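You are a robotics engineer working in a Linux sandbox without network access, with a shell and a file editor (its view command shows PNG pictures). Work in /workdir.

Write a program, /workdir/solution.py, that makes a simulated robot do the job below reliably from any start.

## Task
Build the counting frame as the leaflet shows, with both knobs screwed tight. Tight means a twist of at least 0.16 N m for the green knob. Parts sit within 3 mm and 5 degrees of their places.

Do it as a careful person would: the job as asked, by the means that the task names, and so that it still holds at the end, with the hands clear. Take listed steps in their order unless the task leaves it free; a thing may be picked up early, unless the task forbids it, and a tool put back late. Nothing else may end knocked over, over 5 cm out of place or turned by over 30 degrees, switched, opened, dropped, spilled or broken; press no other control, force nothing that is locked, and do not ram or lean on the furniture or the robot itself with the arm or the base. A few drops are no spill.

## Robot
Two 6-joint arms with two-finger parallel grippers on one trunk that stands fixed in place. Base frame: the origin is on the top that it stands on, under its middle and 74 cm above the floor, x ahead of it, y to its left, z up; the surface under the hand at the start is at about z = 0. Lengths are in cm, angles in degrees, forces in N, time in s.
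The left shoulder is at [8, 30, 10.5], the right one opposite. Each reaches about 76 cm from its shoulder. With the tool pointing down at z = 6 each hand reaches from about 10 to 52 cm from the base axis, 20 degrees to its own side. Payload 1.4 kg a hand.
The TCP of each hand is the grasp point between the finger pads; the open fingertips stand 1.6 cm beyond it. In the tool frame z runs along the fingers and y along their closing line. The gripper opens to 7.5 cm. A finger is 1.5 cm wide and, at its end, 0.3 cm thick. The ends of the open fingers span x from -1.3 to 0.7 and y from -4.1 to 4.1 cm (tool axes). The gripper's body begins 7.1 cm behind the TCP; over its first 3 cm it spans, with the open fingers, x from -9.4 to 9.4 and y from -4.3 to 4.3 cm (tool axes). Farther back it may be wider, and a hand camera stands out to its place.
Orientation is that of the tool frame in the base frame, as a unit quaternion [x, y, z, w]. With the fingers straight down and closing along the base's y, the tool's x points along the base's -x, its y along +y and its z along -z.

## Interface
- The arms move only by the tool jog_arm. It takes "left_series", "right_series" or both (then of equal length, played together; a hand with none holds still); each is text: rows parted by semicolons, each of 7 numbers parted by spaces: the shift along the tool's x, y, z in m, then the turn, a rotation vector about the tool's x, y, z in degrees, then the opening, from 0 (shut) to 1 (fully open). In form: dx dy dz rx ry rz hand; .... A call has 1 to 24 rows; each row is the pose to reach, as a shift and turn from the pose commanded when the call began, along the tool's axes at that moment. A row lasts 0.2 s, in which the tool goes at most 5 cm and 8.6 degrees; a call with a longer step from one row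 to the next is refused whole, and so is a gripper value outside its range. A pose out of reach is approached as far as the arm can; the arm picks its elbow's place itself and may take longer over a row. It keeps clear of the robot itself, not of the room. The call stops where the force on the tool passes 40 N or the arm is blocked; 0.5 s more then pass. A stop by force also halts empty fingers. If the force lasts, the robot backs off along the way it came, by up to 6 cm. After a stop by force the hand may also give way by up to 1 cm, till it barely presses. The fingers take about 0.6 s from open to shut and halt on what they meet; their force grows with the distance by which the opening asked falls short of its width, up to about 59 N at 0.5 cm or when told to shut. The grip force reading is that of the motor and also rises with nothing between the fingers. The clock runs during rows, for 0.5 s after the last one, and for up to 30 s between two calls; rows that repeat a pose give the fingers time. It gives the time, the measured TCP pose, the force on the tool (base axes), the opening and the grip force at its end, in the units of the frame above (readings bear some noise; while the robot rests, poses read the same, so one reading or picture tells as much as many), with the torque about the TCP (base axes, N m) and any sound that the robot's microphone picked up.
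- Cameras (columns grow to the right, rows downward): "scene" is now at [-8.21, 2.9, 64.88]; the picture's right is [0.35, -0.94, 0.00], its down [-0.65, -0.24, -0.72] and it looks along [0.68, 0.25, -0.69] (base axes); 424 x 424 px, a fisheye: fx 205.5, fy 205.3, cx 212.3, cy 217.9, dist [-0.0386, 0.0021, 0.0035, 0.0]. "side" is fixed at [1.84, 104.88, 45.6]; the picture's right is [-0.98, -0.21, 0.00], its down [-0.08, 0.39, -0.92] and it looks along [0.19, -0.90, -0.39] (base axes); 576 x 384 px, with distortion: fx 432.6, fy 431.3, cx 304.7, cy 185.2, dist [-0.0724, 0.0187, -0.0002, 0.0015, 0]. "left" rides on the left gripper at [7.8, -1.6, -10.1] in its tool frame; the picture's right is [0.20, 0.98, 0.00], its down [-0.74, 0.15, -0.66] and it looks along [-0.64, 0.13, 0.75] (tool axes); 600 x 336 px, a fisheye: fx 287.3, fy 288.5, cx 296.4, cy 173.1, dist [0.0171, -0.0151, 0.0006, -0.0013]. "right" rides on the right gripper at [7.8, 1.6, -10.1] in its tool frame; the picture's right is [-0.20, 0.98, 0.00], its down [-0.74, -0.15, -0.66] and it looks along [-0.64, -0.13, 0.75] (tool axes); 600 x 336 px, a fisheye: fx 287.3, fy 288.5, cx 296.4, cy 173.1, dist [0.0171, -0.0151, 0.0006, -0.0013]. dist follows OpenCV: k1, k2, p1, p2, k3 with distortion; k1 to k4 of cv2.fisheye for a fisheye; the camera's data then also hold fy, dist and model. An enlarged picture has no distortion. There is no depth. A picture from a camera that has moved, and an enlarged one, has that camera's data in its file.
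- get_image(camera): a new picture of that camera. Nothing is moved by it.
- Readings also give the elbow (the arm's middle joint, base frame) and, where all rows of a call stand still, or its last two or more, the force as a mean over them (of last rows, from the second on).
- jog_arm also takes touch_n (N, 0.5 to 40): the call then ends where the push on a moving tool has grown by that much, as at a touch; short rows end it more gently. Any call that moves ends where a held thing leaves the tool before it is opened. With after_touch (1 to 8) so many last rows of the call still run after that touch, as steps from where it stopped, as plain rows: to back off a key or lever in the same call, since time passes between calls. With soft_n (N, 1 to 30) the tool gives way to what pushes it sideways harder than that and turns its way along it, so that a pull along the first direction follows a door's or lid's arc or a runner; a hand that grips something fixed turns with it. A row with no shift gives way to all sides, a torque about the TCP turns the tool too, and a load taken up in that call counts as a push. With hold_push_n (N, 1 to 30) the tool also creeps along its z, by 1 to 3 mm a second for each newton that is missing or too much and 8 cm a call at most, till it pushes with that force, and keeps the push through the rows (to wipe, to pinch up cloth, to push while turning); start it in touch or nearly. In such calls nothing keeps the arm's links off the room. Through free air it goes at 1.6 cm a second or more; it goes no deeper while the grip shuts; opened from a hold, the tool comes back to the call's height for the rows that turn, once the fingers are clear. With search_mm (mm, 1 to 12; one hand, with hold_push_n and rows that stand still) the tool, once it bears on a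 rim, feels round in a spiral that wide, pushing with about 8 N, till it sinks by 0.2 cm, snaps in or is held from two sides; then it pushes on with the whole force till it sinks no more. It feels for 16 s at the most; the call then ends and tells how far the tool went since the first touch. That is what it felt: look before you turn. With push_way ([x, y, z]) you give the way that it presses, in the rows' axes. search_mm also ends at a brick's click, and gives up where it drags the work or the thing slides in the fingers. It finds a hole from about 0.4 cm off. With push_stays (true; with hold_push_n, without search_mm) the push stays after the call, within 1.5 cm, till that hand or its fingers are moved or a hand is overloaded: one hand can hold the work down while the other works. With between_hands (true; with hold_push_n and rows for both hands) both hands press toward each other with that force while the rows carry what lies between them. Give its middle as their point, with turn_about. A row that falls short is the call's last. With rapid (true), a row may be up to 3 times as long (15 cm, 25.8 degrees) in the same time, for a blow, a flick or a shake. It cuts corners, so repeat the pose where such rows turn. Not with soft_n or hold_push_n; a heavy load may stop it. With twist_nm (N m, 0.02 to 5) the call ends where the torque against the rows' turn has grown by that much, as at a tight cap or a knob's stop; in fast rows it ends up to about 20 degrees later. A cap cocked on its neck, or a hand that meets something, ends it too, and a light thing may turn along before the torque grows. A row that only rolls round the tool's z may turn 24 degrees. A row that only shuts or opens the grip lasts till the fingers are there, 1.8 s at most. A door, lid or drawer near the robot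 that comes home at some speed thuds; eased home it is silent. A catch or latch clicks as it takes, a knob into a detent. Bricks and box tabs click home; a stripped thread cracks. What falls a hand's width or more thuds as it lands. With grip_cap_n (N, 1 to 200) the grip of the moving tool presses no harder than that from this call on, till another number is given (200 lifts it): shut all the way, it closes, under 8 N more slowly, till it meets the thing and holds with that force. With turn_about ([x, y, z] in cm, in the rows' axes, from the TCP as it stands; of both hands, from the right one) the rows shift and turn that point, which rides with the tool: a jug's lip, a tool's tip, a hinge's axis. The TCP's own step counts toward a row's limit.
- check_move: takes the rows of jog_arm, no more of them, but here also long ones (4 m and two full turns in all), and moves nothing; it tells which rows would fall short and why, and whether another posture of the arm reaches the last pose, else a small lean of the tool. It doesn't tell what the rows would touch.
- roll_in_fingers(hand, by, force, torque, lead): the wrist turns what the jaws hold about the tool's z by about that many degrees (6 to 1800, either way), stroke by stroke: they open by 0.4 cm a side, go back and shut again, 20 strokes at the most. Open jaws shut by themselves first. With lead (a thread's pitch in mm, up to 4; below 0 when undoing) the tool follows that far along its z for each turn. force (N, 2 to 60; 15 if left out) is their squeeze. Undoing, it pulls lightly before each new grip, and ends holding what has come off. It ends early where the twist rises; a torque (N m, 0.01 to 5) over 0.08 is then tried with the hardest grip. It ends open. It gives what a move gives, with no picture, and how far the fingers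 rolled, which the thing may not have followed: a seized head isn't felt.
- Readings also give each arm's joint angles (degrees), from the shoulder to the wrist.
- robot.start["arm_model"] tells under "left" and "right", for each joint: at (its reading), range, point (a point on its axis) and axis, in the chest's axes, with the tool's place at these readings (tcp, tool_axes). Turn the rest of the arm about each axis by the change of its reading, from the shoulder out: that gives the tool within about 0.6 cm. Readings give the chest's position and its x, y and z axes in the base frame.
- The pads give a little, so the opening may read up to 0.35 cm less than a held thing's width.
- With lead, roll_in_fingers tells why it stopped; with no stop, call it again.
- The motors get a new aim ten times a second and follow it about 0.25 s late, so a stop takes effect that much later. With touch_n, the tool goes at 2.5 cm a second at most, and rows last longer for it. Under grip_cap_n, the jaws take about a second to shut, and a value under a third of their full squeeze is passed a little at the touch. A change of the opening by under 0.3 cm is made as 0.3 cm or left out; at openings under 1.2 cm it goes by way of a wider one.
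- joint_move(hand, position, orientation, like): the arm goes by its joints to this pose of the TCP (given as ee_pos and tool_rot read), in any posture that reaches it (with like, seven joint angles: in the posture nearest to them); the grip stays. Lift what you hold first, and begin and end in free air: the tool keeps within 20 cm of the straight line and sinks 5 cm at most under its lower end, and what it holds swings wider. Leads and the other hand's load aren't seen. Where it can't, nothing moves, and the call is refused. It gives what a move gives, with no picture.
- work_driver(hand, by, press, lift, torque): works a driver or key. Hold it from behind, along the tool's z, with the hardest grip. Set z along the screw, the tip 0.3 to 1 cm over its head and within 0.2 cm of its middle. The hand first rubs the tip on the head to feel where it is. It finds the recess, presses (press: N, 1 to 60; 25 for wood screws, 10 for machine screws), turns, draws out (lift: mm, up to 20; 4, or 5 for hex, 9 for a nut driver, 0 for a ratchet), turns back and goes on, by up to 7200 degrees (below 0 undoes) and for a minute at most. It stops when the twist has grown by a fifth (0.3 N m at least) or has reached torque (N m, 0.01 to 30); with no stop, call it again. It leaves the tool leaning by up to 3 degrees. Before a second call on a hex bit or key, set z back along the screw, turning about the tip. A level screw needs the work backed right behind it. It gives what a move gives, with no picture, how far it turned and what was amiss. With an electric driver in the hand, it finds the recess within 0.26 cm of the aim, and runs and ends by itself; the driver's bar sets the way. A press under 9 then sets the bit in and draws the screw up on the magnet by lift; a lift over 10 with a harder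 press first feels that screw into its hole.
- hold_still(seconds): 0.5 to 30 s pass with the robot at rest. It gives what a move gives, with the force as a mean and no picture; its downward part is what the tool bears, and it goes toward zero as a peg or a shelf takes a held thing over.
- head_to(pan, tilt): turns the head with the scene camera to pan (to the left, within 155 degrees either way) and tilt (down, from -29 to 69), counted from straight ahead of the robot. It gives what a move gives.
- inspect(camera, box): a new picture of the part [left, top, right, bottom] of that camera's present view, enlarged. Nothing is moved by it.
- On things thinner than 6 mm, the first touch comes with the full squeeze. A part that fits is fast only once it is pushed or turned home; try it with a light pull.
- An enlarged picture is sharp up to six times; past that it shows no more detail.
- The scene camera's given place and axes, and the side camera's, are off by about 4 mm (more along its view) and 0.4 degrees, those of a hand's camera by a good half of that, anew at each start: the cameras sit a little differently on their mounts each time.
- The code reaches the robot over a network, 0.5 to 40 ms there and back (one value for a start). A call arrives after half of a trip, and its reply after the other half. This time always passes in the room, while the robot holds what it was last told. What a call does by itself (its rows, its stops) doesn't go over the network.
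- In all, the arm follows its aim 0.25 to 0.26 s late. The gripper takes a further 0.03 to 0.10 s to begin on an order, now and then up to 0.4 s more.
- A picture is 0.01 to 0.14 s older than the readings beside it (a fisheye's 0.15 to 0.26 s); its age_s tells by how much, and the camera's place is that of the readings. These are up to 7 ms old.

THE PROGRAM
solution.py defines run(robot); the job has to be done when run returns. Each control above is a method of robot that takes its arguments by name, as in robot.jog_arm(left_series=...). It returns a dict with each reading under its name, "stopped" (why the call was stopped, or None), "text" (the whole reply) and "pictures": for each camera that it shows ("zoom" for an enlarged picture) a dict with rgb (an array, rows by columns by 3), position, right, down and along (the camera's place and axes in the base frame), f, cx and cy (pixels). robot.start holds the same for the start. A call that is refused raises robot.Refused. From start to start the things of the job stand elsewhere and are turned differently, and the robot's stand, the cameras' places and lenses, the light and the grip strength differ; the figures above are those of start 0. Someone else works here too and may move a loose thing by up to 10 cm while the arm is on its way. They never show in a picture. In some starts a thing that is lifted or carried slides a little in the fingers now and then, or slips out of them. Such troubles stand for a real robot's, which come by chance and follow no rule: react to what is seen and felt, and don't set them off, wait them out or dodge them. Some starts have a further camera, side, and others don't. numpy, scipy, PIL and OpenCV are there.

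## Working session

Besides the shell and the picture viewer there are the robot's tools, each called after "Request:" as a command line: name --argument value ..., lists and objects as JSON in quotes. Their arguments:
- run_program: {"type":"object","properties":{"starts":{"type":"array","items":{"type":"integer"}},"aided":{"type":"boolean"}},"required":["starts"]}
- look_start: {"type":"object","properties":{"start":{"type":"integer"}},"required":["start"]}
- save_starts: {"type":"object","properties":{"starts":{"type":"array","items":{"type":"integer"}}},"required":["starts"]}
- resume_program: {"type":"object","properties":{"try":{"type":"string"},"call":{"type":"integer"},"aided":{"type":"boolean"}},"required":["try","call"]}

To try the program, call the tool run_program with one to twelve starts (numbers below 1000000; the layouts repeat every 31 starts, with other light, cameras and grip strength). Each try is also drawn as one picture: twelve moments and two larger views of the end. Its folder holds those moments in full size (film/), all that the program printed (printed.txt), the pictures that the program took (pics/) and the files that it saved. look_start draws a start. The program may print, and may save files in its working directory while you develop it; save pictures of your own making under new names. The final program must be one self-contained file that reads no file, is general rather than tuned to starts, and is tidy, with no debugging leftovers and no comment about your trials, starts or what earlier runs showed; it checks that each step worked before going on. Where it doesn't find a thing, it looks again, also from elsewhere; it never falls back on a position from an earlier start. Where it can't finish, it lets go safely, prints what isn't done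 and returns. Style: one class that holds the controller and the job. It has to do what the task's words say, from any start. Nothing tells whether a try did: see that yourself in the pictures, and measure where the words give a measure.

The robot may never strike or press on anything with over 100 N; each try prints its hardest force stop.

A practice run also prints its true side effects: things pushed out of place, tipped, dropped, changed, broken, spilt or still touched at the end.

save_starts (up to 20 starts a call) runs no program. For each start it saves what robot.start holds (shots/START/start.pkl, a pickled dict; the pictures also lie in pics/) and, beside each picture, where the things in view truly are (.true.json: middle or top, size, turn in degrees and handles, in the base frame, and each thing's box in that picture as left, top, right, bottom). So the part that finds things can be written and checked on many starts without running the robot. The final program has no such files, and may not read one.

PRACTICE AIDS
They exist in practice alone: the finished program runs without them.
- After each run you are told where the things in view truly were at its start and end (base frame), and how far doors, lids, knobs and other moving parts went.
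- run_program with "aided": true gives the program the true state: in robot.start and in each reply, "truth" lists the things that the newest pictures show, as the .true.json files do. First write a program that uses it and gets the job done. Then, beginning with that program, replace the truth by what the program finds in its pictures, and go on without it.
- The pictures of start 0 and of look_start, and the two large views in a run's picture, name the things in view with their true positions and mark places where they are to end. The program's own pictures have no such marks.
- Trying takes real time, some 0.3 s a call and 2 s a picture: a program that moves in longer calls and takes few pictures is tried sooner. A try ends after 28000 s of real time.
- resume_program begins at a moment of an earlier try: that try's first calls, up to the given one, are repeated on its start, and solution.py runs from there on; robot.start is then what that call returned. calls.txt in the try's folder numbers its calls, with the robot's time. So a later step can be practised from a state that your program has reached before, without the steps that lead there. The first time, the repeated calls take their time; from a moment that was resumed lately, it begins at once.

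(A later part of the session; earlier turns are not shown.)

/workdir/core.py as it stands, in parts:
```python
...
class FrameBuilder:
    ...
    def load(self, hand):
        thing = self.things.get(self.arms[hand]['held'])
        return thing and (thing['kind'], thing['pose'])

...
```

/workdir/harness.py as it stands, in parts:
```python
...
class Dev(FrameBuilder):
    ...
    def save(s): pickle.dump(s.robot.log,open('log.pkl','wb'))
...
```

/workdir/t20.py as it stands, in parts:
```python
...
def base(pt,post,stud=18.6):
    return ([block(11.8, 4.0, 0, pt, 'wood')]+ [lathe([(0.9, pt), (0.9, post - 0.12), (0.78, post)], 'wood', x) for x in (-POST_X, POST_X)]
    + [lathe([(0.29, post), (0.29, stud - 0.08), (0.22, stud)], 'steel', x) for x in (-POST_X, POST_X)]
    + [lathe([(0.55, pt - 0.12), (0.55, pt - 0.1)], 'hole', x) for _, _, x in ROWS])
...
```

```bash
cd /workdir && sed -n 1700,2083p solution.py
```

```text
            inks.append(np.percentile(levels, 75) - np.percentile(levels, 8))
        if inks[1] > inks[0]:
            half_turn = upright([0, 0, 0], 180)
            self.things['base']['pose'] = self.things['base']['pose'] @ half_turn
            signs = np.ones(len(self.cov))
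            signs[self.slots['base']] = [-1, -1, 1, -1, -1, 1]
            self.cov = self.cov * np.outer(signs, signs)

    # ---- The steps -----------------------------------------------------------------------

    def on_base(self, x, z):
        return self.where('base') @ pose([x, 0, z])

    def seat(self, hand, x, z):
        """Lets go of the held part, which is now on the base. Returns its name."""
        name = self.arms[hand]['held']
        self.release(hand)
        self.put_on_base(name, self.things[name]['kind'], x, z)
        self.loosen('base', CREEP)
        return name

    def leave(self, hand, name):
        """Backs off from a part and makes sure that it is in its place."""
        self.back_off(hand)
        if not self.shows(self.picture(hand), name) and not self.shows(self.head_view(self.corners('base')), name):
            raise RuntimeError(f'the {name} is not seen in its place')

    def share_rods(self, holes):
        """The least cost of taking the loose rods to some holes, and the rod that then goes to the first."""
        takes = {rod: self.options('rod', self.where(rod), rod)[1] for rod in self.loose('rod')}
        puts = [self.options('rod', self.on_base(x, HOLE_FLOOR))[1] for x in holes]

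        def cost(order):
            return np.mean([min(self.cheapest('rod', takes[rod] + put)[1], 99) for rod, put in zip(order, puts)])

        return min((cost(order), order[0]) for order in permutations(takes))

    def empty_holes(self):
        return [x for kind, x, _ in self.vacant() if kind == 'rod']

    def fit_rod(self, _, x, z):
        rods = self.loose('rod')
        if rods and not self.carrying():
            rods = [self.share_rods(self.empty_holes())[1]]
        hand = self.fetch(rods, self.options('rod', self.on_base(x, z))[1])
        self.slide_in(hand, lambda: self.on_base(x, PLATE_TOP), [[0, 0, 0]])
        self.leave(hand, self.seat(hand, x, z))

    def thread_bead(self, colour, x, z):
        rod = self.fitted('rod', x=x)[0]

        def on_top():
            return pose(carry(self.where(rod), [0, 0, ROD_LENGTH + BEAD_HEIGHT / 2]))

        hand = self.fetch(self.loose(colour), self.options(colour, pose(-THREADED * UP) @ on_top())[1])
        self.slide_in(hand, on_top, [[0, 0, -BEAD_HEIGHT / 2]])
        self.loosen(rod, HANDLING['rod']['play'])
        self.leave(hand, self.seat(hand, x, z))

    def stands_on_edge(self):
        """Tells whether the head sees the loose rail standing on its edge. If so, it is entered like that."""
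        view, before, beliefs = self.head_view(self.corners('rail')), self.snapshot(), []
        for kind in ('rail', 'rail on edge'):
            self.restore(before)
            self.put('rail', kind, self.where('rail'), PATTERNS['rail']['spread'])
            beliefs.append(self.belief(*self.track(view).get('rail', (0, 0))))
        if beliefs[1] > beliefs[0] + 0.08:
            return True
        self.restore(before)
        return False

    def lay_flat(self):
        """Lays the rail over from its edge onto the face that has the rods' sockets, which the head has to make out."""
        eye, sockets = self.head[:3, 3], lattice([x for _, _, x in ROWS], [0], [RAIL_WIDTH / 2])

        def in_view(frames):
            solids = [found for found in self.placed_solids() if found[0] != 'rail']
            screened = self.hidden(eye, carry(frames, sockets).reshape(-1, 3), solids, -1).reshape(-1, 3).any(1)
            return ~screened & (np.abs(np.sum(frames[:, :3, 1] * unit(eye - frames[:, :3, 3]), axis=1)) > 0.3)

        if not in_view(self.where('rail')[None])[0]:
            spots = self.free_spots('rail')
            self.move('rail', spots[in_view(spots)], lambda costs: costs.min() < 3)
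            for hand in HANDS:
                self.park(hand)
        view = self.head_view(self.corners('rail'))
        if not self.shows(view, 'rail'):
            raise RuntimeError('the rail is not where it was')
        near = np.sign(carry(inverse(self.where('rail')), eye)[1])
        patch = lattice(np.linspace(-1.2, 1.2, 13), [near * RAIL_HEIGHT / 2], np.linspace(-0.6, 0.6, 7))
        points = carry(self.where('rail'), sockets[:, None] + patch)
        levels = self.sample(view['level'], self.project(view, self.where('scene eye'), points))
        side = near if np.median(np.median(levels, axis=1) - levels.min(1)) > 0.25 else -near
        leaning = pose([0, -2.2 * side, 0.6], turn([-45 * side, 0, 0]))
        self.move('rail', self.free_spots('rail') @ leaning, lambda costs: costs.min() < 3)

    def fit_rail(self, _, x, z):
        if self.setbacks and self.loose('rail') and not self.carrying() and self.stands_on_edge():
            self.lay_flat()
            self.survey()
        hand = self.fetch(self.loose('rail'), self.options('rail', self.on_base(x, z))[1])
        self.slide_in(hand, lambda: self.on_base(x, STUD_TOP), [[-POST_X, 0, 0], [POST_X, 0, 0]])
        self.leave(hand, self.seat(hand, x, z))

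    def swing(self, hand, point, grip, azimuths, **options):
        """Turns the hand about the vertical through a point."""
        self.follow(hand, self.solve(hand, upright(point, azimuths) @ grip)[0], **options)

    def start_knob(self, _, x, z):
        hand = self.fetch(self.loose('knob'), self.arc_costs(self.on_base(x, KNOB_SEATED)[:3, 3]))
        name = self.arms[hand]['held']
        grip = inverse(self.things[name]['pose'])
        grip = upright([0, 0, 0], 90 - heading(grip[:3, 1])) @ grip
        azimuths = self.arc(hand, self.on_base(x, z)[:3, 3], grip)

        def touching():
            return self.on_base(x, STUD_TOP + KNOB_HEIGHT / 2)

        def screw_on(angle, lever):
            self.nod(hand, angle + 0.4 / lever)
            point = touching()[:3, 3]
            self.swing(hand, point - 0.5 * UP, grip, azimuths[3:], push=3)
            self.watch(hand, name, 'base')
            offset = self.where(name)[:3, 3] - point
            if offset[2] < -0.28 and np.hypot(*offset[:2]) < 0.6:
                return True
            self.swing(hand, point + 0.5 * UP, grip, np.append(azimuths[-1], azimuths[::-1]))      # and farther back
            return False

        plan = upright(touching()[:3, 3], azimuths[2]) @ grip if len(azimuths) > 8 else None
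        self.enter(hand, touching, plan, [[0, 0, -KNOB_HEIGHT / 2]], screw_on)
        point = self.where(name)[:3, 3]
        self.swing(hand, point, grip, azimuths[-1:])
        self.seat(hand, x, point[2])
        self.turned[x] = azimuths[2] - azimuths[-1]
        self.swing(hand, point, grip, azimuths[:len(azimuths) // 2:-1])
        self.leave(hand, name)

    def wind(self, hand, x, grip, azimuths, home, idle):
        """Turns the gripped knob through one stroke, or till it is tight. Returns the azimuth at which it has ended.

        The hand bears down, so that the table holds the base, and toward the knob's home, lest the base creep off.
        Near the seat it goes in steps and reads the twist after each, against the readings in idle, to which it adds.
        """
        name = self.fitted('knob', x=x)[0]
        point, azimuth = self.where(name)[:3, 3], azimuths[0]
        pivot = point + np.clip(home - point, -0.7, 0.7) * [1, 1, 0]
        while x not in self.tight and azimuth > azimuths[-1] + 5:
            free = THREAD_ANGLE - 70 - self.turned[x]
            angle = min(azimuth - azimuths[-1], 9 if idle[-1] > np.median(idle) + 0.08 else max(free, 18))
            part = azimuth - np.linspace(0, angle, int(angle / 6.5) + 2)[1:]
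            try:
                self.swing(hand, pivot, grip, part, **(dict(push=6, twist_nm=0.4) if angle > 25 else dict(push=10)))
            except RuntimeError:
                self.turned[x] = max(self.turned[x], THREAD_ANGLE - 70)     # it may have met its seat
                raise
            azimuth, self.turned[x] = part[-1], self.turned[x] + angle
            idle.append(self.reading[hand + '_torque'][2])
            if idle[-1] > np.median(idle) + TIGHT and idle[-2] > np.median(idle) + TIGHT / 2:
                self.tight.add(x)
        self.swing(hand, point, grip, [azimuth])
        self.set_opening(hand, HANDLING['knob']['opening'])
        sunk = THREAD_PITCH * (azimuths[0] - azimuth) / 360
        self.things[name]['pose'] = pose([x, 0, max(self.things[name]['pose'][2, 3] - sunk, KNOB_SEATED)])
        self.loosen(name, [0, 0, 0.02, 0, 0, 0])
        return azimuth

    def tighten(self, x):
        name = self.fitted('knob', x=x)[0]

        def centre():
            return self.where(name)[:3, 3]

        def swing_to(goal):
            way = np.linspace(azimuth, goal, int(abs(goal - azimuth) / 7.5) + 2)[1:]
            self.swing(hand, centre(), grip, way, ease=True)
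            self.watch(hand, 'base')

        (side, choice), cost = self.cheapest('knob', 5 * self.arc_costs(centre(), name))
        if not np.isfinite(cost):
            raise RuntimeError(f'no hand can turn the {name}')
        hand, grip = HANDS[side], HANDLING['knob']['grips'][choice]
        azimuths = self.arc(hand, centre(), grip, name)
        azimuth, idle = np.median(azimuths), [0.12] * 3
        self.approach(hand, name, upright(centre(), azimuth) @ grip)
        home = centre()
        while x not in self.tight and self.turned[x] < 1.6 * THREAD_ANGLE:
            azimuths = self.arc(hand, centre(), grip, name)
            if len(azimuths) < 7:
                raise RuntimeError(f'the {hand} hand has no room to turn the {name}')
            swing_to(azimuths[0])
            self.true_up(hand, upright(centre(), azimuths[0]) @ grip, 0.3)
            self.shut(hand, name)
            azimuth = self.wind(hand, x, grip, azimuths, home, idle)
            self.setbacks = 0
        swing_to(np.median(azimuths))
        self.back_off(hand)
        if x not in self.tight:
            raise RuntimeError(f'the {name} does not get tight')

    # ---- The job -------------------------------------------------------------------------

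    def steps_left(self):
        """What is still to be done, in order: a description, a method and its arguments for each step."""
        methods = dict(rod=self.fit_rod, rail=self.fit_rail, knob=self.start_knob)
        return ([(f'a {kind} bead' if kind in COLOURS else f'a {kind}', methods.get(kind, self.thread_bead), kind, x, z)
                 for kind, x, z in self.vacant()]
                + [('tightening a knob', self.tighten, x) for x in self.turned if x not in self.tight])

    def toil(self):
        """The cost of the hardest fitting still to come, with the base where it stands."""
        def costs():
            for x in set(self.turned) - self.tight:
                point = self.on_base(x, KNOB_SEATED)[:3, 3]
                yield self.cheapest('knob', self.arc_costs(point, *self.fitted('knob', x=x)))[1]
            if not self.fitted('rail'):
                yield self.cheapest('rail', self.options('rail', self.on_base(0, POST_TOP))[1])[1]
            for colour, count, x in ROWS:
                if len(self.fitted(colour)) < count:
                    threaded = self.on_base(x, HOLE_FLOOR + ROD_LENGTH - 0.4)
                    yield self.cheapest(colour, self.options(colour, threaded)[1])[1]
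            if self.empty_holes() and self.loose('rod'):
                yield self.share_rods(self.empty_holes())[0]

        worst = 0
        for cost in costs():
            worst = max(worst, cost)
            if worst > 20:
                break
        return worst

    def better_place(self, handle):
        """A way for the base to a nearby place that suits the arms, with the hand and the grip to take it there.

        There is none if its present place will do, or if no better one is found.
        """
        here, start = self.toil(), self.where('base')
        if here < 4:
            return None
        moves = lattice(range(-12, 13, 2), range(-12, 13, 2), range(-45, 46, 15))
        parts, spins = np.linspace(0, 1, 9)[:, None], upright([0, 0, 0], np.array(HANDLING[handle]['spins'], float))
        grips = (inverse(start) @ self.where(handle) @ spins[:, None] @ HANDLING[handle]['grips']).reshape(-1, 4, 4)
        best, tried = (here - 0.7, None), 0
        for dx, dy, yaw in moves[np.argsort(np.linalg.norm(moves * [1, 1, 0.2], axis=1))]:
            frames = pose(start[:3, 3] + parts * [dx, dy, 0], turn(parts * yaw * UP) @ start[:3, :3])
            gaps = self.room('base', frames)
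            if gaps[-1] < 1.5 or gaps.min() < min(gaps[0], 1.2) - 0.2:
                continue
            self.things['base']['pose'] = frames[-1]
            toil = self.toil()
            self.things['base']['pose'] = start
            if toil < best[0]:
                rows = np.concatenate([frames[::2] @ grips[:, None], start @ grips[:, None] @ pose([0, 0, -4.5])], 1)
                opening = HANDLING[handle]['opening']
                costs = np.array([self.rate(hand, rows, opening, ('base', handle)) for hand in HANDS])
                if np.isfinite(costs.min()):
                    side, choice = np.unravel_index(costs.argmin(), costs.shape)
                    best = (toil, (frames, HANDS[side], grips[choice]))
            tried += 1
            if best[0] < 2.3 + tried / 100 or tried > 200:
                break
        return best[1]

    def shift_base(self, handle, frames, hand, grip):
        """Carries the base through some poses by a post or by its rail. A rail without its knobs can only slide it."""
        self.approach(hand, handle, frames[0] @ grip)
        self.shut(hand, handle)
        grip = inverse(self.where('base')) @ self.where(hand)
        if handle == 'base':
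            height, weight = 1.0, BASE_WEIGHT
        else:
            height, weight = (1.5, FRAME_WEIGHT) if len(self.fitted('knob')) == 2 else (0, 0)
        way = pose(height * UP) @ frames @ inverse(frames[0]) @ self.where(hand)
        corners = [self.true_angles(hand), *self.solve(hand, way, self.true_angles(hand))[0]]
        self.follow(hand, self.subdivide(hand, corners, 0.8), push=-weight)
        frame = self.where(hand) @ inverse(grip)
        self.put('base', 'base', upright([*frame[:2, 3], 0], heading(frame[:3, 0])), [0.5, 0.5, 0, 0, 0, 3])
        self.glide(hand, self.where('base') @ grip, 0.3)
        self.withdraw(hand)

    def rise(self, hand):
        """Lifts a hand straight up from among the things, leaning it outward as far as the wrist needs."""
        frame = self.where(hand)
        outward = np.cross(unit((frame[:3, 3] - self.arms[hand]['points'][0]) * [1, 1, 0]), UP)
        for height, tilt in ((18, 10), (24, 24)):
            self.glide(hand, pose([*frame[:2, 3], height], turn(tilt * outward) @ frame[:3, :3]), 1.5)

    def withdraw(self, hand):
        """Gets a hand clear of what it was working on. It keeps a part that it carries, unless that is on the base."""
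        arm = self.arms[hand]
        if np.abs(self.true_angles(hand) - PARKED).max() < 10:
            return
        if arm['engaged']:
            self.release(hand)
        if not arm['held'] and arm['opening'] < 1:
            self.set_opening(hand, min(self.width(hand) + 2, FULL_OPENING))
        up, back = pose(LIFT * UP) @ self.where(hand), self.where(hand) @ pose([0, 0, -3])
        for goal in (up, back) if arm['held'] else (back, up):
            if self.solve(hand, goal, self.true_angles(hand))[1][0] > -2:
                self.glide(hand, goal)
                return

    def take_stock(self):
        """Draws the hands back, looks at everything anew, and moves the base if it stands badly for the arms.

        After repeated setbacks, a held part is put back first. A rod stands nowhere but in its holder.
        """
        for hand, arm in self.arms.items():
            self.withdraw(hand)
            if arm['held'] and self.load(hand)[0] != 'rod' and self.setbacks > 1:
                self.put_back(hand)
            elif arm['held'] and self.setbacks > 2:
                self.things[arm['held']]['pose'] = arm['as_taken']
                self.set_down(hand, [arm['origin']])
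        self.survey()
        for _ in range(3):
            handle = 'rail' if self.fitted('rail') else 'base'
            plan = None if self.carrying() else self.better_place(handle)
            if plan is None:
                break
            self.shift_base(handle, *plan)
            self.survey()

    def attempt(self, action, *arguments):
        """Does something and tells whether it has worked."""
        try:
            action(*arguments)
            return True
        except (RuntimeError, np.linalg.LinAlgError, self.robot.Refused) as trouble:
            print(f'Setback: {trouble}.')
            return False

    def work(self):
        """Takes the steps in turn. It takes stock at first, after each setback and at the end."""
        surveyed = False
        for _ in range(60):
            if self.setbacks > 5:
                return
            if not surveyed:
                worked = surveyed = self.attempt(self.take_stock)
                if worked and not self.steps_left():
                    return
            else:
                worked = self.attempt(*self.steps_left()[0][1:])
                surveyed = worked and bool(self.steps_left())
                if worked:
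                    self.setbacks = 0
            self.setbacks += not worked

    def calibrate(self, hand):
        """Parks a hand, and learns how its camera sits from the fingers' outlines before the backgrounds on the way."""
        fingers, views = [hand + ' finger+', hand + ' finger-'], [self.picture(hand)]
        for move in (self.rise, self.park):
            self.attempt(move, hand)
            views.append(self.picture(hand))
        before, best = self.snapshot(), (-1, None)
        for order in permutations(views):
            self.restore(before)
            score = sum(self.belief(*found) for view in order for found in self.track(view, fingers).values())
            if score > best[0]:
                best = (score, self.snapshot())
        self.restore(best[1])

    def build(self):
        try:
            for hand in HANDS:
                self.calibrate(hand)
            self.work()
        finally:
            self.finish()

    def finish(self):
        """Lets go of what is still held, takes the hands away and tells how the job stands."""
        for hand, arm in self.arms.items():
            self.attempt(self.withdraw, hand)
            if arm['held']:
                self.attempt(self.put_back, hand)
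            self.attempt(self.park, hand)
        left = [description for description, *_ in self.steps_left()]
        print('Not done: ' + ', '.join(left) + '.' if left else 'The counting frame is built.')


def run(robot):
    FrameBuilder(robot).build()
```

```bash
cd /workdir && awk '$4!="inspect"' runs/056_start369/calls.txt | tail -n 130 | awk '{printf "%s:%s:%s  ", $1,$2,$4} END{print ""}'; echo; ls runs/056_start369/pics | tail -n 60 | tr '\n' ' '; echo; awk '$4!="inspect" && $2>175 && $2<470' runs/056_start373/calls.txt | awk '{printf "%s:%s:%s  ", $1,$2,$4} END{print ""}'; ls runs/056_start373/pics | grep -v json | head -n 150 | tr '\n' ' '
```

```text
868:1530.5:jog_arm  869:1530.5:get_image  871:1533.8:jog_arm  872:1537.8:jog_arm  873:1538.7:jog_arm  874:1539.7:jog_arm  875:1543.8:jog_arm  876:1543.9:get_image  878:1546.8:jog_arm  879:1551.1:jog_arm  880:1552.1:jog_arm  881:1553.0:jog_arm  882:1557.2:jog_arm  883:1557.2:get_image  885:1559.5:jog_arm  886:1563.5:jog_arm  887:1564.4:jog_arm  888:1565.4:jog_arm  889:1569.6:jog_arm  890:1569.6:get_image  892:1572.0:jog_arm  893:1575.9:jog_arm  894:1576.9:jog_arm  895:1577.8:jog_arm  896:1582.0:jog_arm  897:1582.0:get_image  899:1585.2:jog_arm  900:1589.1:jog_arm  901:1590.1:jog_arm  902:1591.0:jog_arm  903:1595.2:jog_arm  904:1595.3:get_image  906:1598.3:jog_arm  907:1602.7:jog_arm  908:1603.7:jog_arm  909:1604.6:jog_arm  910:1608.8:jog_arm  911:1608.8:get_image  913:1611.2:jog_arm  914:1615.2:jog_arm  915:1616.1:jog_arm  916:1617.1:jog_arm  917:1621.3:jog_arm  918:1621.3:get_image  920:1623.7:jog_arm  921:1628.0:jog_arm  922:1629.0:jog_arm  923:1629.9:jog_arm  924:1634.1:jog_arm  925:1634.2:get_image  927:1637.4:jog_arm  928:1641.7:jog_arm  929:1642.7:jog_arm  930:1643.6:jog_arm  931:1647.8:jog_arm  932:1647.8:get_image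  934:1650.3:jog_arm  935:1654.6:jog_arm  936:1655.6:jog_arm  937:1656.5:jog_arm  938:1660.7:jog_arm  939:1660.7:get_image  941:1663.4:jog_arm  942:1668.1:jog_arm  943:1669.1:jog_arm  944:1670.0:jog_arm  945:1674.2:jog_arm  946:1674.2:get_image  948:1677.2:jog_arm  949:1681.2:jog_arm  950:1682.1:jog_arm  951:1683.0:jog_arm  952:1687.2:jog_arm  953:1687.3:get_image  955:1689.8:jog_arm  956:1694.2:jog_arm  957:1695.1:jog_arm  958:1696.3:jog_arm  959:1700.5:jog_arm  960:1700.5:get_image  962:1703.5:jog_arm  963:1708.7:jog_arm  964:1709.6:jog_arm  965:1710.6:jog_arm  966:1714.8:jog_arm  967:1714.8:get_image  969:1717.5:jog_arm  970:1721.9:jog_arm  971:1722.8:jog_arm  972:1723.8:jog_arm  973:1728.0:jog_arm  974:1728.0:get_image  976:1730.4:jog_arm  977:1734.4:jog_arm  978:1735.3:jog_arm  979:1736.3:jog_arm  980:1740.4:jog_arm  981:1740.5:get_image  983:1743.3:jog_arm  984:1747.2:jog_arm  985:1748.2:jog_arm  986:1749.1:jog_arm  987:1753.3:jog_arm  988:1753.3:get_image  990:1755.6:jog_arm  991:1757.1:jog_arm  992:1758.7:jog_arm  993:1760.2:jog_arm  994:1761.8:jog_arm  995:1763.3:jog_arm  996:1764.7:jog_arm  997:1765.8:jog_arm  998:1766.8:jog_arm  999:1771.2:jog_arm  1000:1771.2:get_image  1002:1774.0:jog_arm  1003:1775.6:jog_arm  1004:1776.8:jog_arm  1005:1778.1:jog_arm  1006:1779.1:jog_arm  1007:1781.4:jog_arm  1008:1781.5:get_image  1009:1783.6:jog_arm  1010:1785.1:jog_arm  1011:1790.5:jog_arm  1012:1792.9:jog_arm  1013:1794.1:head_to  1014:1795.2:hold_still  1015:1795.2:get_image  1016:1795.2:get_image  

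898_left.json 898_left.png 899_zoom.json 899_zoom.png 905_left.json 905_left.png 906_zoom.json 906_zoom.png 912_left.json 912_left.png 913_zoom.json 913_zoom.png 919_left.json 919_left.png 920_zoom.json 920_zoom.png 926_left.json 926_left.png 927_zoom.json 927_zoom.png 934_left.json 934_left.png 935_zoom.json 935_zoom.png 941_left.json 941_left.png 942_zoom.json 942_zoom.png 948_left.json 948_left.png 949_zoom.json 949_zoom.png 955_left.json 955_left.png 956_zoom.json 956_zoom.png 962_left.json 962_left.png 963_zoom.json 963_zoom.png 969_left.json 969_left.png 970_zoom.json 970_zoom.png 977_left.json 977_left.png 978_zoom.json 978_zoom.png 984_left.json 984_left.png 985_zoom.json 985_zoom.png 991_left.json 991_left.png 992_zoom.json 992_zoom.png 998_left.json 998_left.png 999_zoom.json 999_zoom.png 
56:181.1:jog_arm  57:184.8:jog_arm  58:184.8:get_image  59:187.2:jog_arm  60:187.2:get_image  61:189.6:jog_arm  62:190.5:jog_arm  63:195.8:jog_arm  64:197.0:jog_arm  65:198.5:jog_arm  66:200.3:jog_arm  67:201.8:jog_arm  68:207.4:jog_arm  69:212.8:jog_arm  70:213.5:jog_arm  71:213.5:get_image  79:231.7:jog_arm  80:236.4:jog_arm  81:236.4:get_image  83:240.7:jog_arm  84:240.8:get_image  86:245.2:jog_arm  87:245.2:get_image  88:246.6:jog_arm  89:247.5:jog_arm  90:249.9:jog_arm  91:249.9:get_image  92:250.0:get_image  94:258.3:jog_arm  95:259.0:jog_arm  96:259.0:get_image  97:261.6:head_to  98:262.6:hold_still  99:262.6:get_image  101:267.6:jog_arm  102:270.7:jog_arm  103:274.0:jog_arm  104:277.1:jog_arm  105:277.1:get_image  108:281.5:jog_arm  109:284.6:jog_arm  110:287.8:jog_arm  111:287.8:get_image  114:292.1:jog_arm  115:292.1:get_image  118:296.3:jog_arm  119:299.4:jog_arm  120:302.6:jog_arm  121:305.7:jog_arm  122:305.7:get_image  125:308.9:jog_arm  126:310.4:jog_arm  127:311.8:jog_arm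  128:311.8:get_image  131:314.0:jog_arm  132:315.5:jog_arm  133:315.5:get_image  134:321.5:jog_arm  135:321.5:get_image  136:323.8:head_to  137:324.9:hold_still  138:324.9:get_image  140:328.4:jog_arm  141:328.4:get_image  143:332.6:jog_arm  144:335.8:jog_arm  145:335.8:get_image  146:337.1:jog_arm  147:338.1:jog_arm  148:340.4:jog_arm  149:340.4:get_image  150:340.5:get_image  152:348.7:jog_arm  153:349.8:jog_arm  154:349.8:get_image  155:352.5:head_to  156:353.5:hold_still  157:353.5:get_image  159:358.4:jog_arm  160:361.5:jog_arm  161:364.7:jog_arm  162:364.7:get_image  165:369.0:jog_arm  166:372.1:jog_arm  167:372.1:get_image  170:376.4:jog_arm  171:379.6:jog_arm  172:379.6:get_image  175:382.5:jog_arm  176:384.6:jog_arm  177:384.6:get_image  180:390.0:jog_arm  181:391.5:jog_arm  182:391.6:get_image  183:396.5:jog_arm  184:396.6:get_image  185:398.9:head_to  186:399.9:hold_still  187:399.9:get_image  189:403.4:jog_arm  190:403.5:get_image  192:407.5:jog_arm  193:410.7:jog_arm  194:410.7:get_image  195:412.0:jog_arm  196:413.0:jog_arm  197:415.3:jog_arm  198:415.4:get_image  199:415.4:get_image  201:421.5:jog_arm  202:421.5:get_image  203:424.0:head_to  204:425.1:hold_still  205:425.1:get_image  207:430.0:jog_arm  208:433.1:jog_arm  209:433.2:get_image  212:436.3:jog_arm  213:438.2:jog_arm  214:438.2:get_image  217:440.3:jog_arm  218:441.8:jog_arm  219:441.9:get_image  221:444.1:jog_arm  222:449.7:jog_arm  223:455.0:jog_arm  224:456.4:jog_arm  225:457.6:head_to  226:458.6:hold_still  227:458.6:get_image  228:458.7:get_image  
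000_left.png 000_right.png 000_scene.png 000_side.png 001_left.png 004_left.png 008_left.png 009_right.png 012_right.png 016_right.png 020_scene.png 021_scene.png 022_zoom.png 023_zoom.png 024_zoom.png 025_zoom.png 026_zoom.png 027_zoom.png 028_zoom.png 032_left.png 041_right.png 050_left.png 051_left.png 059_right.png 060_right.png 067_left.png 068_left.png 075_left.png 077_left.png 090_scene.png 091_zoom.png 092_zoom.png 093_zoom.png 094_zoom.png 095_zoom.png 096_zoom.png 097_zoom.png 1005_left.png 1011_left.png 1017_left.png 101_right.png 1023_left.png 1029_left.png 102_zoom.png 1036_left.png 1042_left.png 1049_left.png 104_right.png 1055_left.png 105_zoom.png 1064_left.png 1074_left.png 1081_scene.png 1082_scene.png 1083_zoom.png 1084_zoom.png 1085_zoom.png 1086_zoom.png 1087_zoom.png 1088_zoom.png 1089_zoom.png 108_right.png 1090_zoom.png 112_right.png 113_right.png 114_zoom.png 118_right.png 121_scene.png 122_zoom.png 128_right.png 129_zoom.png 130_zoom.png 134_right.png 135_zoom.png 136_zoom.png 139_right.png 140_zoom.png 141_zoom.png 146_right.png 147_zoom.png 148_zoom.png 153_right.png 154_zoom.png 155_zoom.png 158_right.png 160_right.png 163_scene.png 164_zoom.png 166_right.png 167_zoom.png 170_right.png 174_right.png 175_right.png 176_zoom.png 180_right.png 183_scene.png 184_zoom.png 188_right.png 189_zoom.png 190_zoom.png 193_right.png 195_zoom.png 196_zoom.png 199_right.png 200_zoom.png 201_zoom.png 204_right.png 205_zoom.png 206_zoom.png 209_right.png 212_right.png 215_scene.png 216_zoom.png 218_right.png 219_zoom.png 222_right.png 226_right.png 227_right.png 228_zoom.png 231_right.png 234_scene.png 235_zoom.png 238_right.png 239_zoom.png 240_zoom.png 243_right.png 244_zoom.png 245_zoom.png 248_right.png 249_zoom.png 257_scene.png 258_scene.png 259_zoom.png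 260_zoom.png 261_zoom.png 262_zoom.png 263_zoom.png 264_zoom.png 265_zoom.png 268_left.png 270_left.png 272_left.png 275_left.png 279_left.png 285_left.png 286_zoom.png 289_scene.png 290_zoom.png 292_left.png 293_zoom.png 
```

```bash
cd /workdir && python3 - <<'E'
from PIL import Image, ImageDraw
import glob,json,re
d='runs/056_start369/pics/'
fs=sorted(glob.glob(d+'*_scene.png'),key=lambda f:int(re.findall(r'(\d+)_scene',f)[0]))
sel=[]
for f in fs:
    j=json.load(open(f[:-4]+'.json'))
    a=j.get('along')
    if abs(a[1])<0.06: sel.append(f)
print(sel)
sel=[f for i,f in enumerate(sel) if i==0 or int(re.findall(r'(\d+)_scene',f)[0])-int(re.findall(r'(\d+)_scene',sel[i-1])[0])>1]
W=Image.new('RGB',(400*max(len(sel),3),860))
for i,f in enumerate(sel):
    im=Image.open(f).crop((90,170,290,370)).resize((400,400),Image.LANCZOS); ImageDraw.Draw(im).text((4,4),'369 '+f.split('/')[-1],fill='yellow'); W.paste(im,(400*i,0))
d='runs/056_start373/pics/'
for i,n in enumerate(['231_right','235_zoom','259_zoom']):
    im=Image.open(d+n+'.png'); im.thumbnail((400,440)); ImageDraw.Draw(im).text((4,4),'373 '+n,fill='yellow'); W.paste(im,(400*i,410))
W.save('check_056.png')
E
awk '$4!="inspect" && $2<215' runs/056_start369/calls.txt | awk '{printf "%s:%s:%s  ", $1,$2,$4} END{print ""}'; ls runs/056_start373/pics | grep -v json | sort -n | awk -F_ '$1>225 && $1<270' | tr '\n' ' '
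```

```text
['runs/056_start369/pics/021_scene.png', 'runs/056_start369/pics/022_scene.png', 'runs/056_start369/pics/068_scene.png', 'runs/056_start369/pics/197_scene.png', 'runs/056_start369/pics/524_scene.png', 'runs/056_start369/pics/525_scene.png', 'runs/056_start369/pics/1068_scene.png', 'runs/056_start369/pics/1069_scene.png']
1:0.1:get_image  2:1.9:jog_arm  3:3.5:jog_arm  4:3.5:get_image  5:8.9:jog_arm  6:10.0:jog_arm  7:10.1:get_image  8:11.1:get_image  9:12.6:jog_arm  10:14.2:jog_arm  11:14.2:get_image  12:19.6:jog_arm  13:22.4:jog_arm  14:22.4:get_image  15:24.6:head_to  16:25.7:hold_still  17:25.7:get_image  18:25.8:get_image  26:37.5:jog_arm  27:41.9:jog_arm  28:41.9:get_image  29:47.6:jog_arm  30:52.0:jog_arm  31:58.2:jog_arm  32:63.6:jog_arm  33:64.9:jog_arm  34:65.0:get_image  35:70.8:jog_arm  36:76.1:jog_arm  37:77.4:jog_arm  38:112.8:jog_arm  39:118.1:jog_arm  40:122.1:jog_arm  41:122.1:get_image  42:124.4:jog_arm  43:124.4:get_image  44:126.9:jog_arm  45:127.8:jog_arm  46:132.2:jog_arm  47:133.9:jog_arm  48:134.9:jog_arm  49:136.6:jog_arm  50:145.3:jog_arm  51:150.6:jog_arm  52:153.2:jog_arm  53:153.2:get_image  61:173.6:jog_arm  62:178.9:jog_arm  63:179.7:jog_arm  64:179.7:get_image  66:183.4:jog_arm  67:183.4:get_image  69:187.1:jog_arm  70:187.1:get_image  71:188.5:jog_arm  72:189.5:jog_arm  73:191.8:jog_arm  74:191.9:get_image  75:191.9:get_image  77:198.5:jog_arm  78:198.5:get_image  79:200.9:head_to  80:201.9:hold_still  81:201.9:get_image  83:206.7:jog_arm  84:209.9:jog_arm  85:213.0:jog_arm  
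226_right.png 227_right.png 228_zoom.png 231_right.png 234_scene.png 235_zoom.png 238_right.png 239_zoom.png 240_zoom.png 243_right.png 244_zoom.png 245_zoom.png 248_right.png 249_zoom.png 257_scene.png 258_scene.png 259_zoom.png 260_zoom.png 261_zoom.png 262_zoom.png 263_zoom.png 264_zoom.png 265_zoom.png 268_left.png 
```

View /workdir/check_056.png

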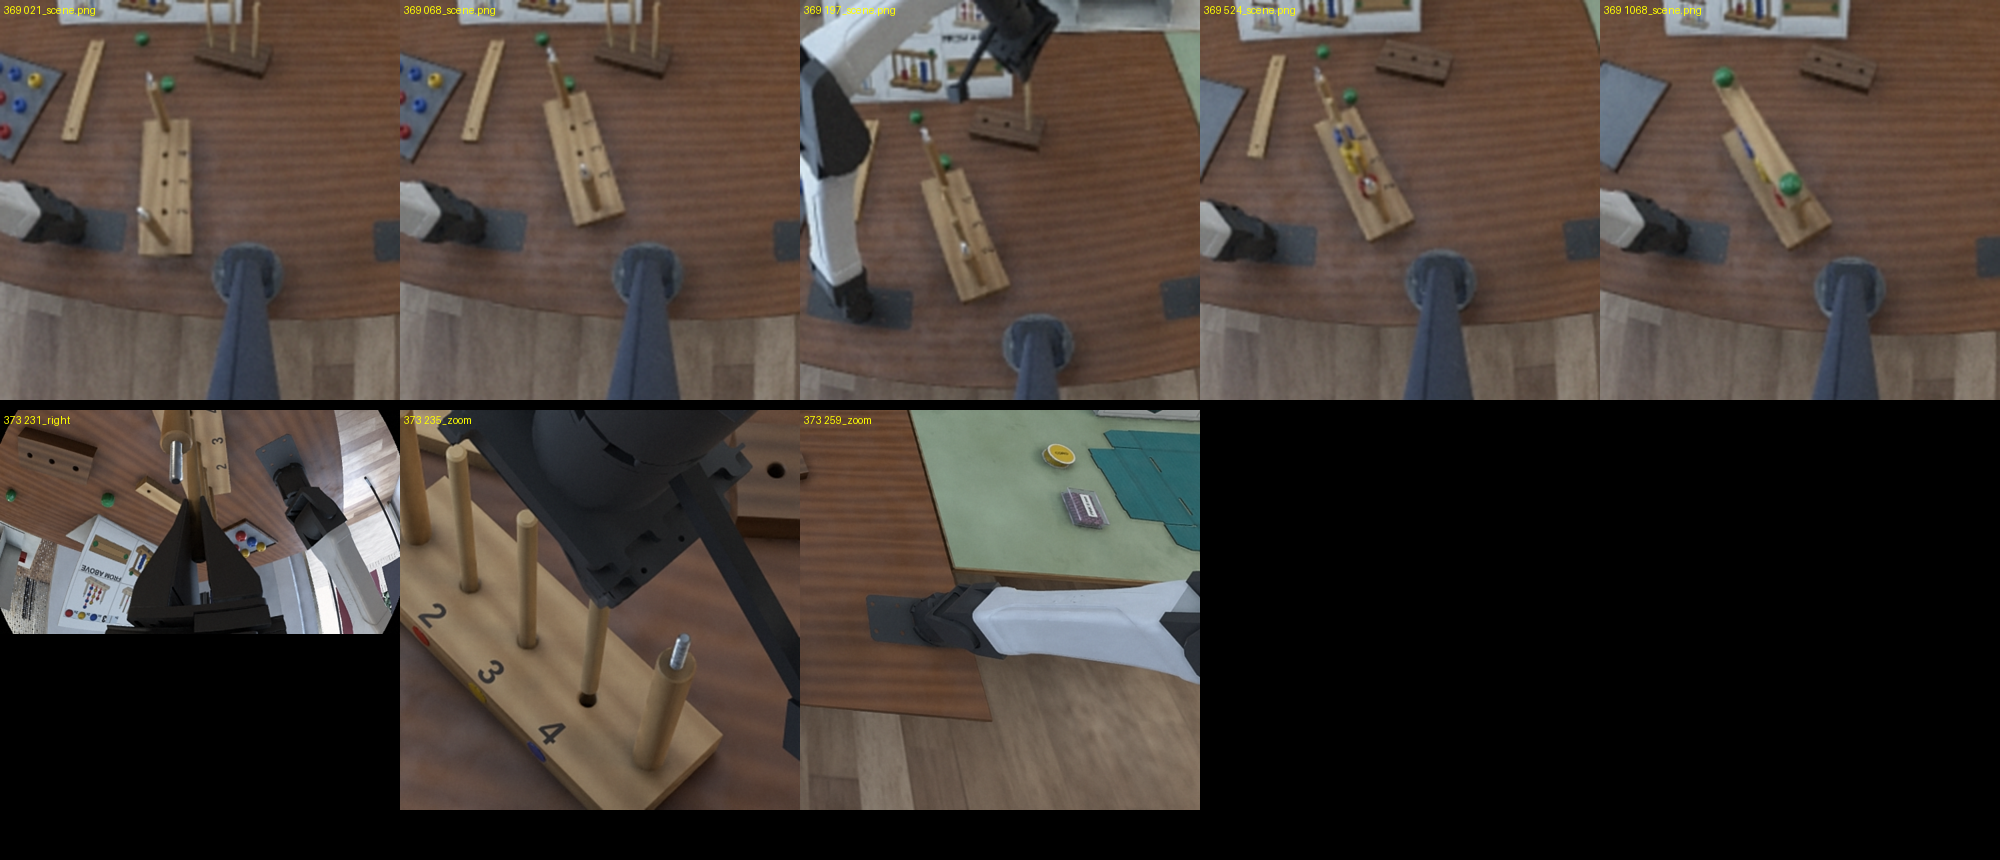

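```bash
cd /workdir && python3 - <<'E'
import numpy as np
# base(x,y,turn) | rods | red | yellow | blue | rail(x,y,turn) | knobs  -- xy as reported at the end
D={
367:((24.8,11.3,131),[21.5,15,28,7.5,24.8,11.3],[28.1,7.5,28,7.6],[24.7,11.3,24.7,11.2,24.7,11.3],[21.6,15,21.6,15,21.5,15,21.5,15],(24.7,11.3,131),[18.3,18.7,31.2,3.9]),
368:((17.3,-9.3,12),[17.3,-9.3,22.2,-8.3,12.4,-10.3],[12.5,-10.2,12.5,-10.2],[17.4,-9.3,17.3,-9.3,17.4,-9.3],[22.1,-8.3,22.1,-8.3,22.1,-8.2,22.1,-8.2],(17.3,-9.3,12),[26.9,-7.3,7.7,-11.3]),
369:((17.8,13.7,37),[17.7,13.7,13.8,10.7,21.7,16.7],[13.8,10.7,13.7,10.7],[17.7,13.8,17.8,13.8,17.8,13.8],[21.7,16.7]*4,(17.7,13.6,37),[25.6,19.6,9.9,7.8]),
370:((19.8,9,-115),[21.9,13.5,17.7,4.5,19.8,9],[21.9,13.5,21.9,13.4],[19.7,9.1,19.8,9.1,19.8,9.1],[17.7,4.5]*4,(19.8,9,65),[15.7,.1,23.9,17.9]),
371:((29.3,-2.9,79),[30.3,2,28.3,-7.8,29.3,-2.9],[28.4,-7.8,28.3,-7.8],[29.3,-3,29.3,-2.9,29.3,-3],[30.3,2,30.3,1.9,30.3,1.9,30.3,1.9],(29.3,-2.9,79),[31.2,6.7,27.4,-12.5]),
372:((19.9,-1,73),[19.9,-1,18.4,-5.8,21.3,3.8],[18.4,-5.8]*2,[19.9,-1]*3,[21.4,3.8,21.4,3.8,21.4,3.7,21.4,3.7],(19.9,-1,-107),[22.8,8.4,17,-10.3]),
373:((14.8,11.8,-119),[12.4,7.4,17.2,16.2,14.8,11.8],[17.2,16.2]*2,[14.8,11.8,14.8,11.7,14.8,11.8],[12.4,7.4,12.4,7.4,12.4,7.3,12.5,7.4],(14.7,11.8,61),[19.5,20.4,10.1,3.2]),
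374:((28.6,2.1,-77),[28.6,2.1,27.4,6.9,29.8,-2.8],[27.5,6.9,27.4,6.9],[28.5,2.1,28.6,2.1,28.6,2.1],[29.7,-2.7]*4,(28.6,2.1,-77),[30.9,-7.5,26.3,11.6]),
375:((29.3,-2.9,-96),[28.8,-7.8,29.3,-2.9,29.8,2.1],[29.8,2.1,29.8,2.2],[29.4,-2.8]*3,[28.9,-7.8,28.8,-7.8,28.9,-7.8,28.9,-7.8],(29.3,-2.8,-96),[30.3,6.9,28.3,-12.6]),
376:((21.2,22.7,-94),[20.9,17.7,21.2,22.7,21.6,27.7],[21.7,27.6]*2,[21.3,22.7]*3,[21,17.7,20.9,17.7,21,17.7,21,17.7],(21.2,22.7,-94),[21.9,32.5,20.5,12.9]),
377:((14.8,-10,-71),[16.4,-14.8,14.8,-10,13.3,-5.3],[13.2,-5.4,13.3,-5.3],[14.9,-10.1,14.9,-10.1,14.8,-10.1],[16.4,-14.8,16.4,-14.8,16.5,-14.7,16.5,-14.7],(14.9,-10,109),[11.7,-.7,18,-19.3])}
for s,(b,rods,r,y,bl,rail,k) in D.items():
    a=np.radians(b[2]);R=np.array([[np.cos(a),-np.sin(a)],[np.sin(a),np.cos(a)]])
    def err(v,xs):
        p=(np.reshape(v,(-1,2))-b[:2])@R; p=p[np.argsort(p[:,0])]
        return np.linalg.norm(p-np.c_[xs,np.zeros(len(xs))],axis=1).max()*10
    print(s,'worst mm: rods %.1f red %.1f yellow %.1f blue %.1f rail %.1f knobs %.1f'%(err(rods,[-5,0,5]),err(r,[-5]*2),err(y,[0]*3),err(bl,[5]*4),err(rail[:2],[0]),err(k,[-9.8,9.8])),'rail turn',(rail[2]-b[2]+90)%180-90)
E
cmp solution.py runs/056_start373/solution.py && echo unchanged; grep -h Setback runs/055_start*/printed.txt runs/056_start*/printed.txt; grep -n "^TIGHT" solution.py
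```

```text
367 worst mm: rods 0.8 red 1.1 yellow 1.4 blue 1.1 rail 1.0 knobs 0.7 rail turn 0
368 worst mm: rods 0.4 red 1.7 yellow 1.0 blue 1.1 rail 0.0 knobs 0.4 rail turn 0
369 worst mm: rods 1.0 red 1.1 yellow 1.4 blue 0.9 rail 1.4 knobs 0.7 rail turn 0
370 worst mm: rods 0.3 red 1.3 yellow 1.4 blue 0.3 rail 0.0 knobs 0.5 rail turn 0
371 worst mm: rods 0.5 red 0.5 yellow 1.0 blue 1.2 rail 0.0 knobs 0.4 rail turn 0
372 worst mm: rods 0.6 red 0.4 yellow 0.0 blue 0.9 rail 0.0 knobs 0.8 rail turn 0
373 worst mm: rods 0.4 red 0.4 yellow 1.0 blue 1.3 rail 1.0 knobs 0.6 rail turn 0
374 worst mm: rods 1.0 red 1.0 yellow 1.0 blue 0.8 rail 0.0 knobs 1.1 rail turn 0
375 worst mm: rods 0.8 red 1.3 yellow 1.4 blue 1.4 rail 1.0 knobs 0.6 rail turn 0
376 worst mm: rods 0.5 red 1.7 yellow 1.0 blue 1.5 rail 0.0 knobs 0.3 rail turn 0
377 worst mm: rods 1.3 red 1.3 yellow 1.4 blue 0.8 rail 1.0 knobs 1.0 rail turn 0
unchanged
Setback: the blue 2 has been moved.
Setback: the blue 4 is not where it was.
Setback: the knob 1 is not where it was.
Setback: the yellow 2 has been moved.
Setback: the blue 3 has been moved.
Setback: the yellow 3 is not where it was.
Setback: the rod 3 is not seen in its place.
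Setback: the rod 3 has been moved.
62:TIGHT = 0.26                            # N m over the idle reading: the task's 0.16, with a margin
```

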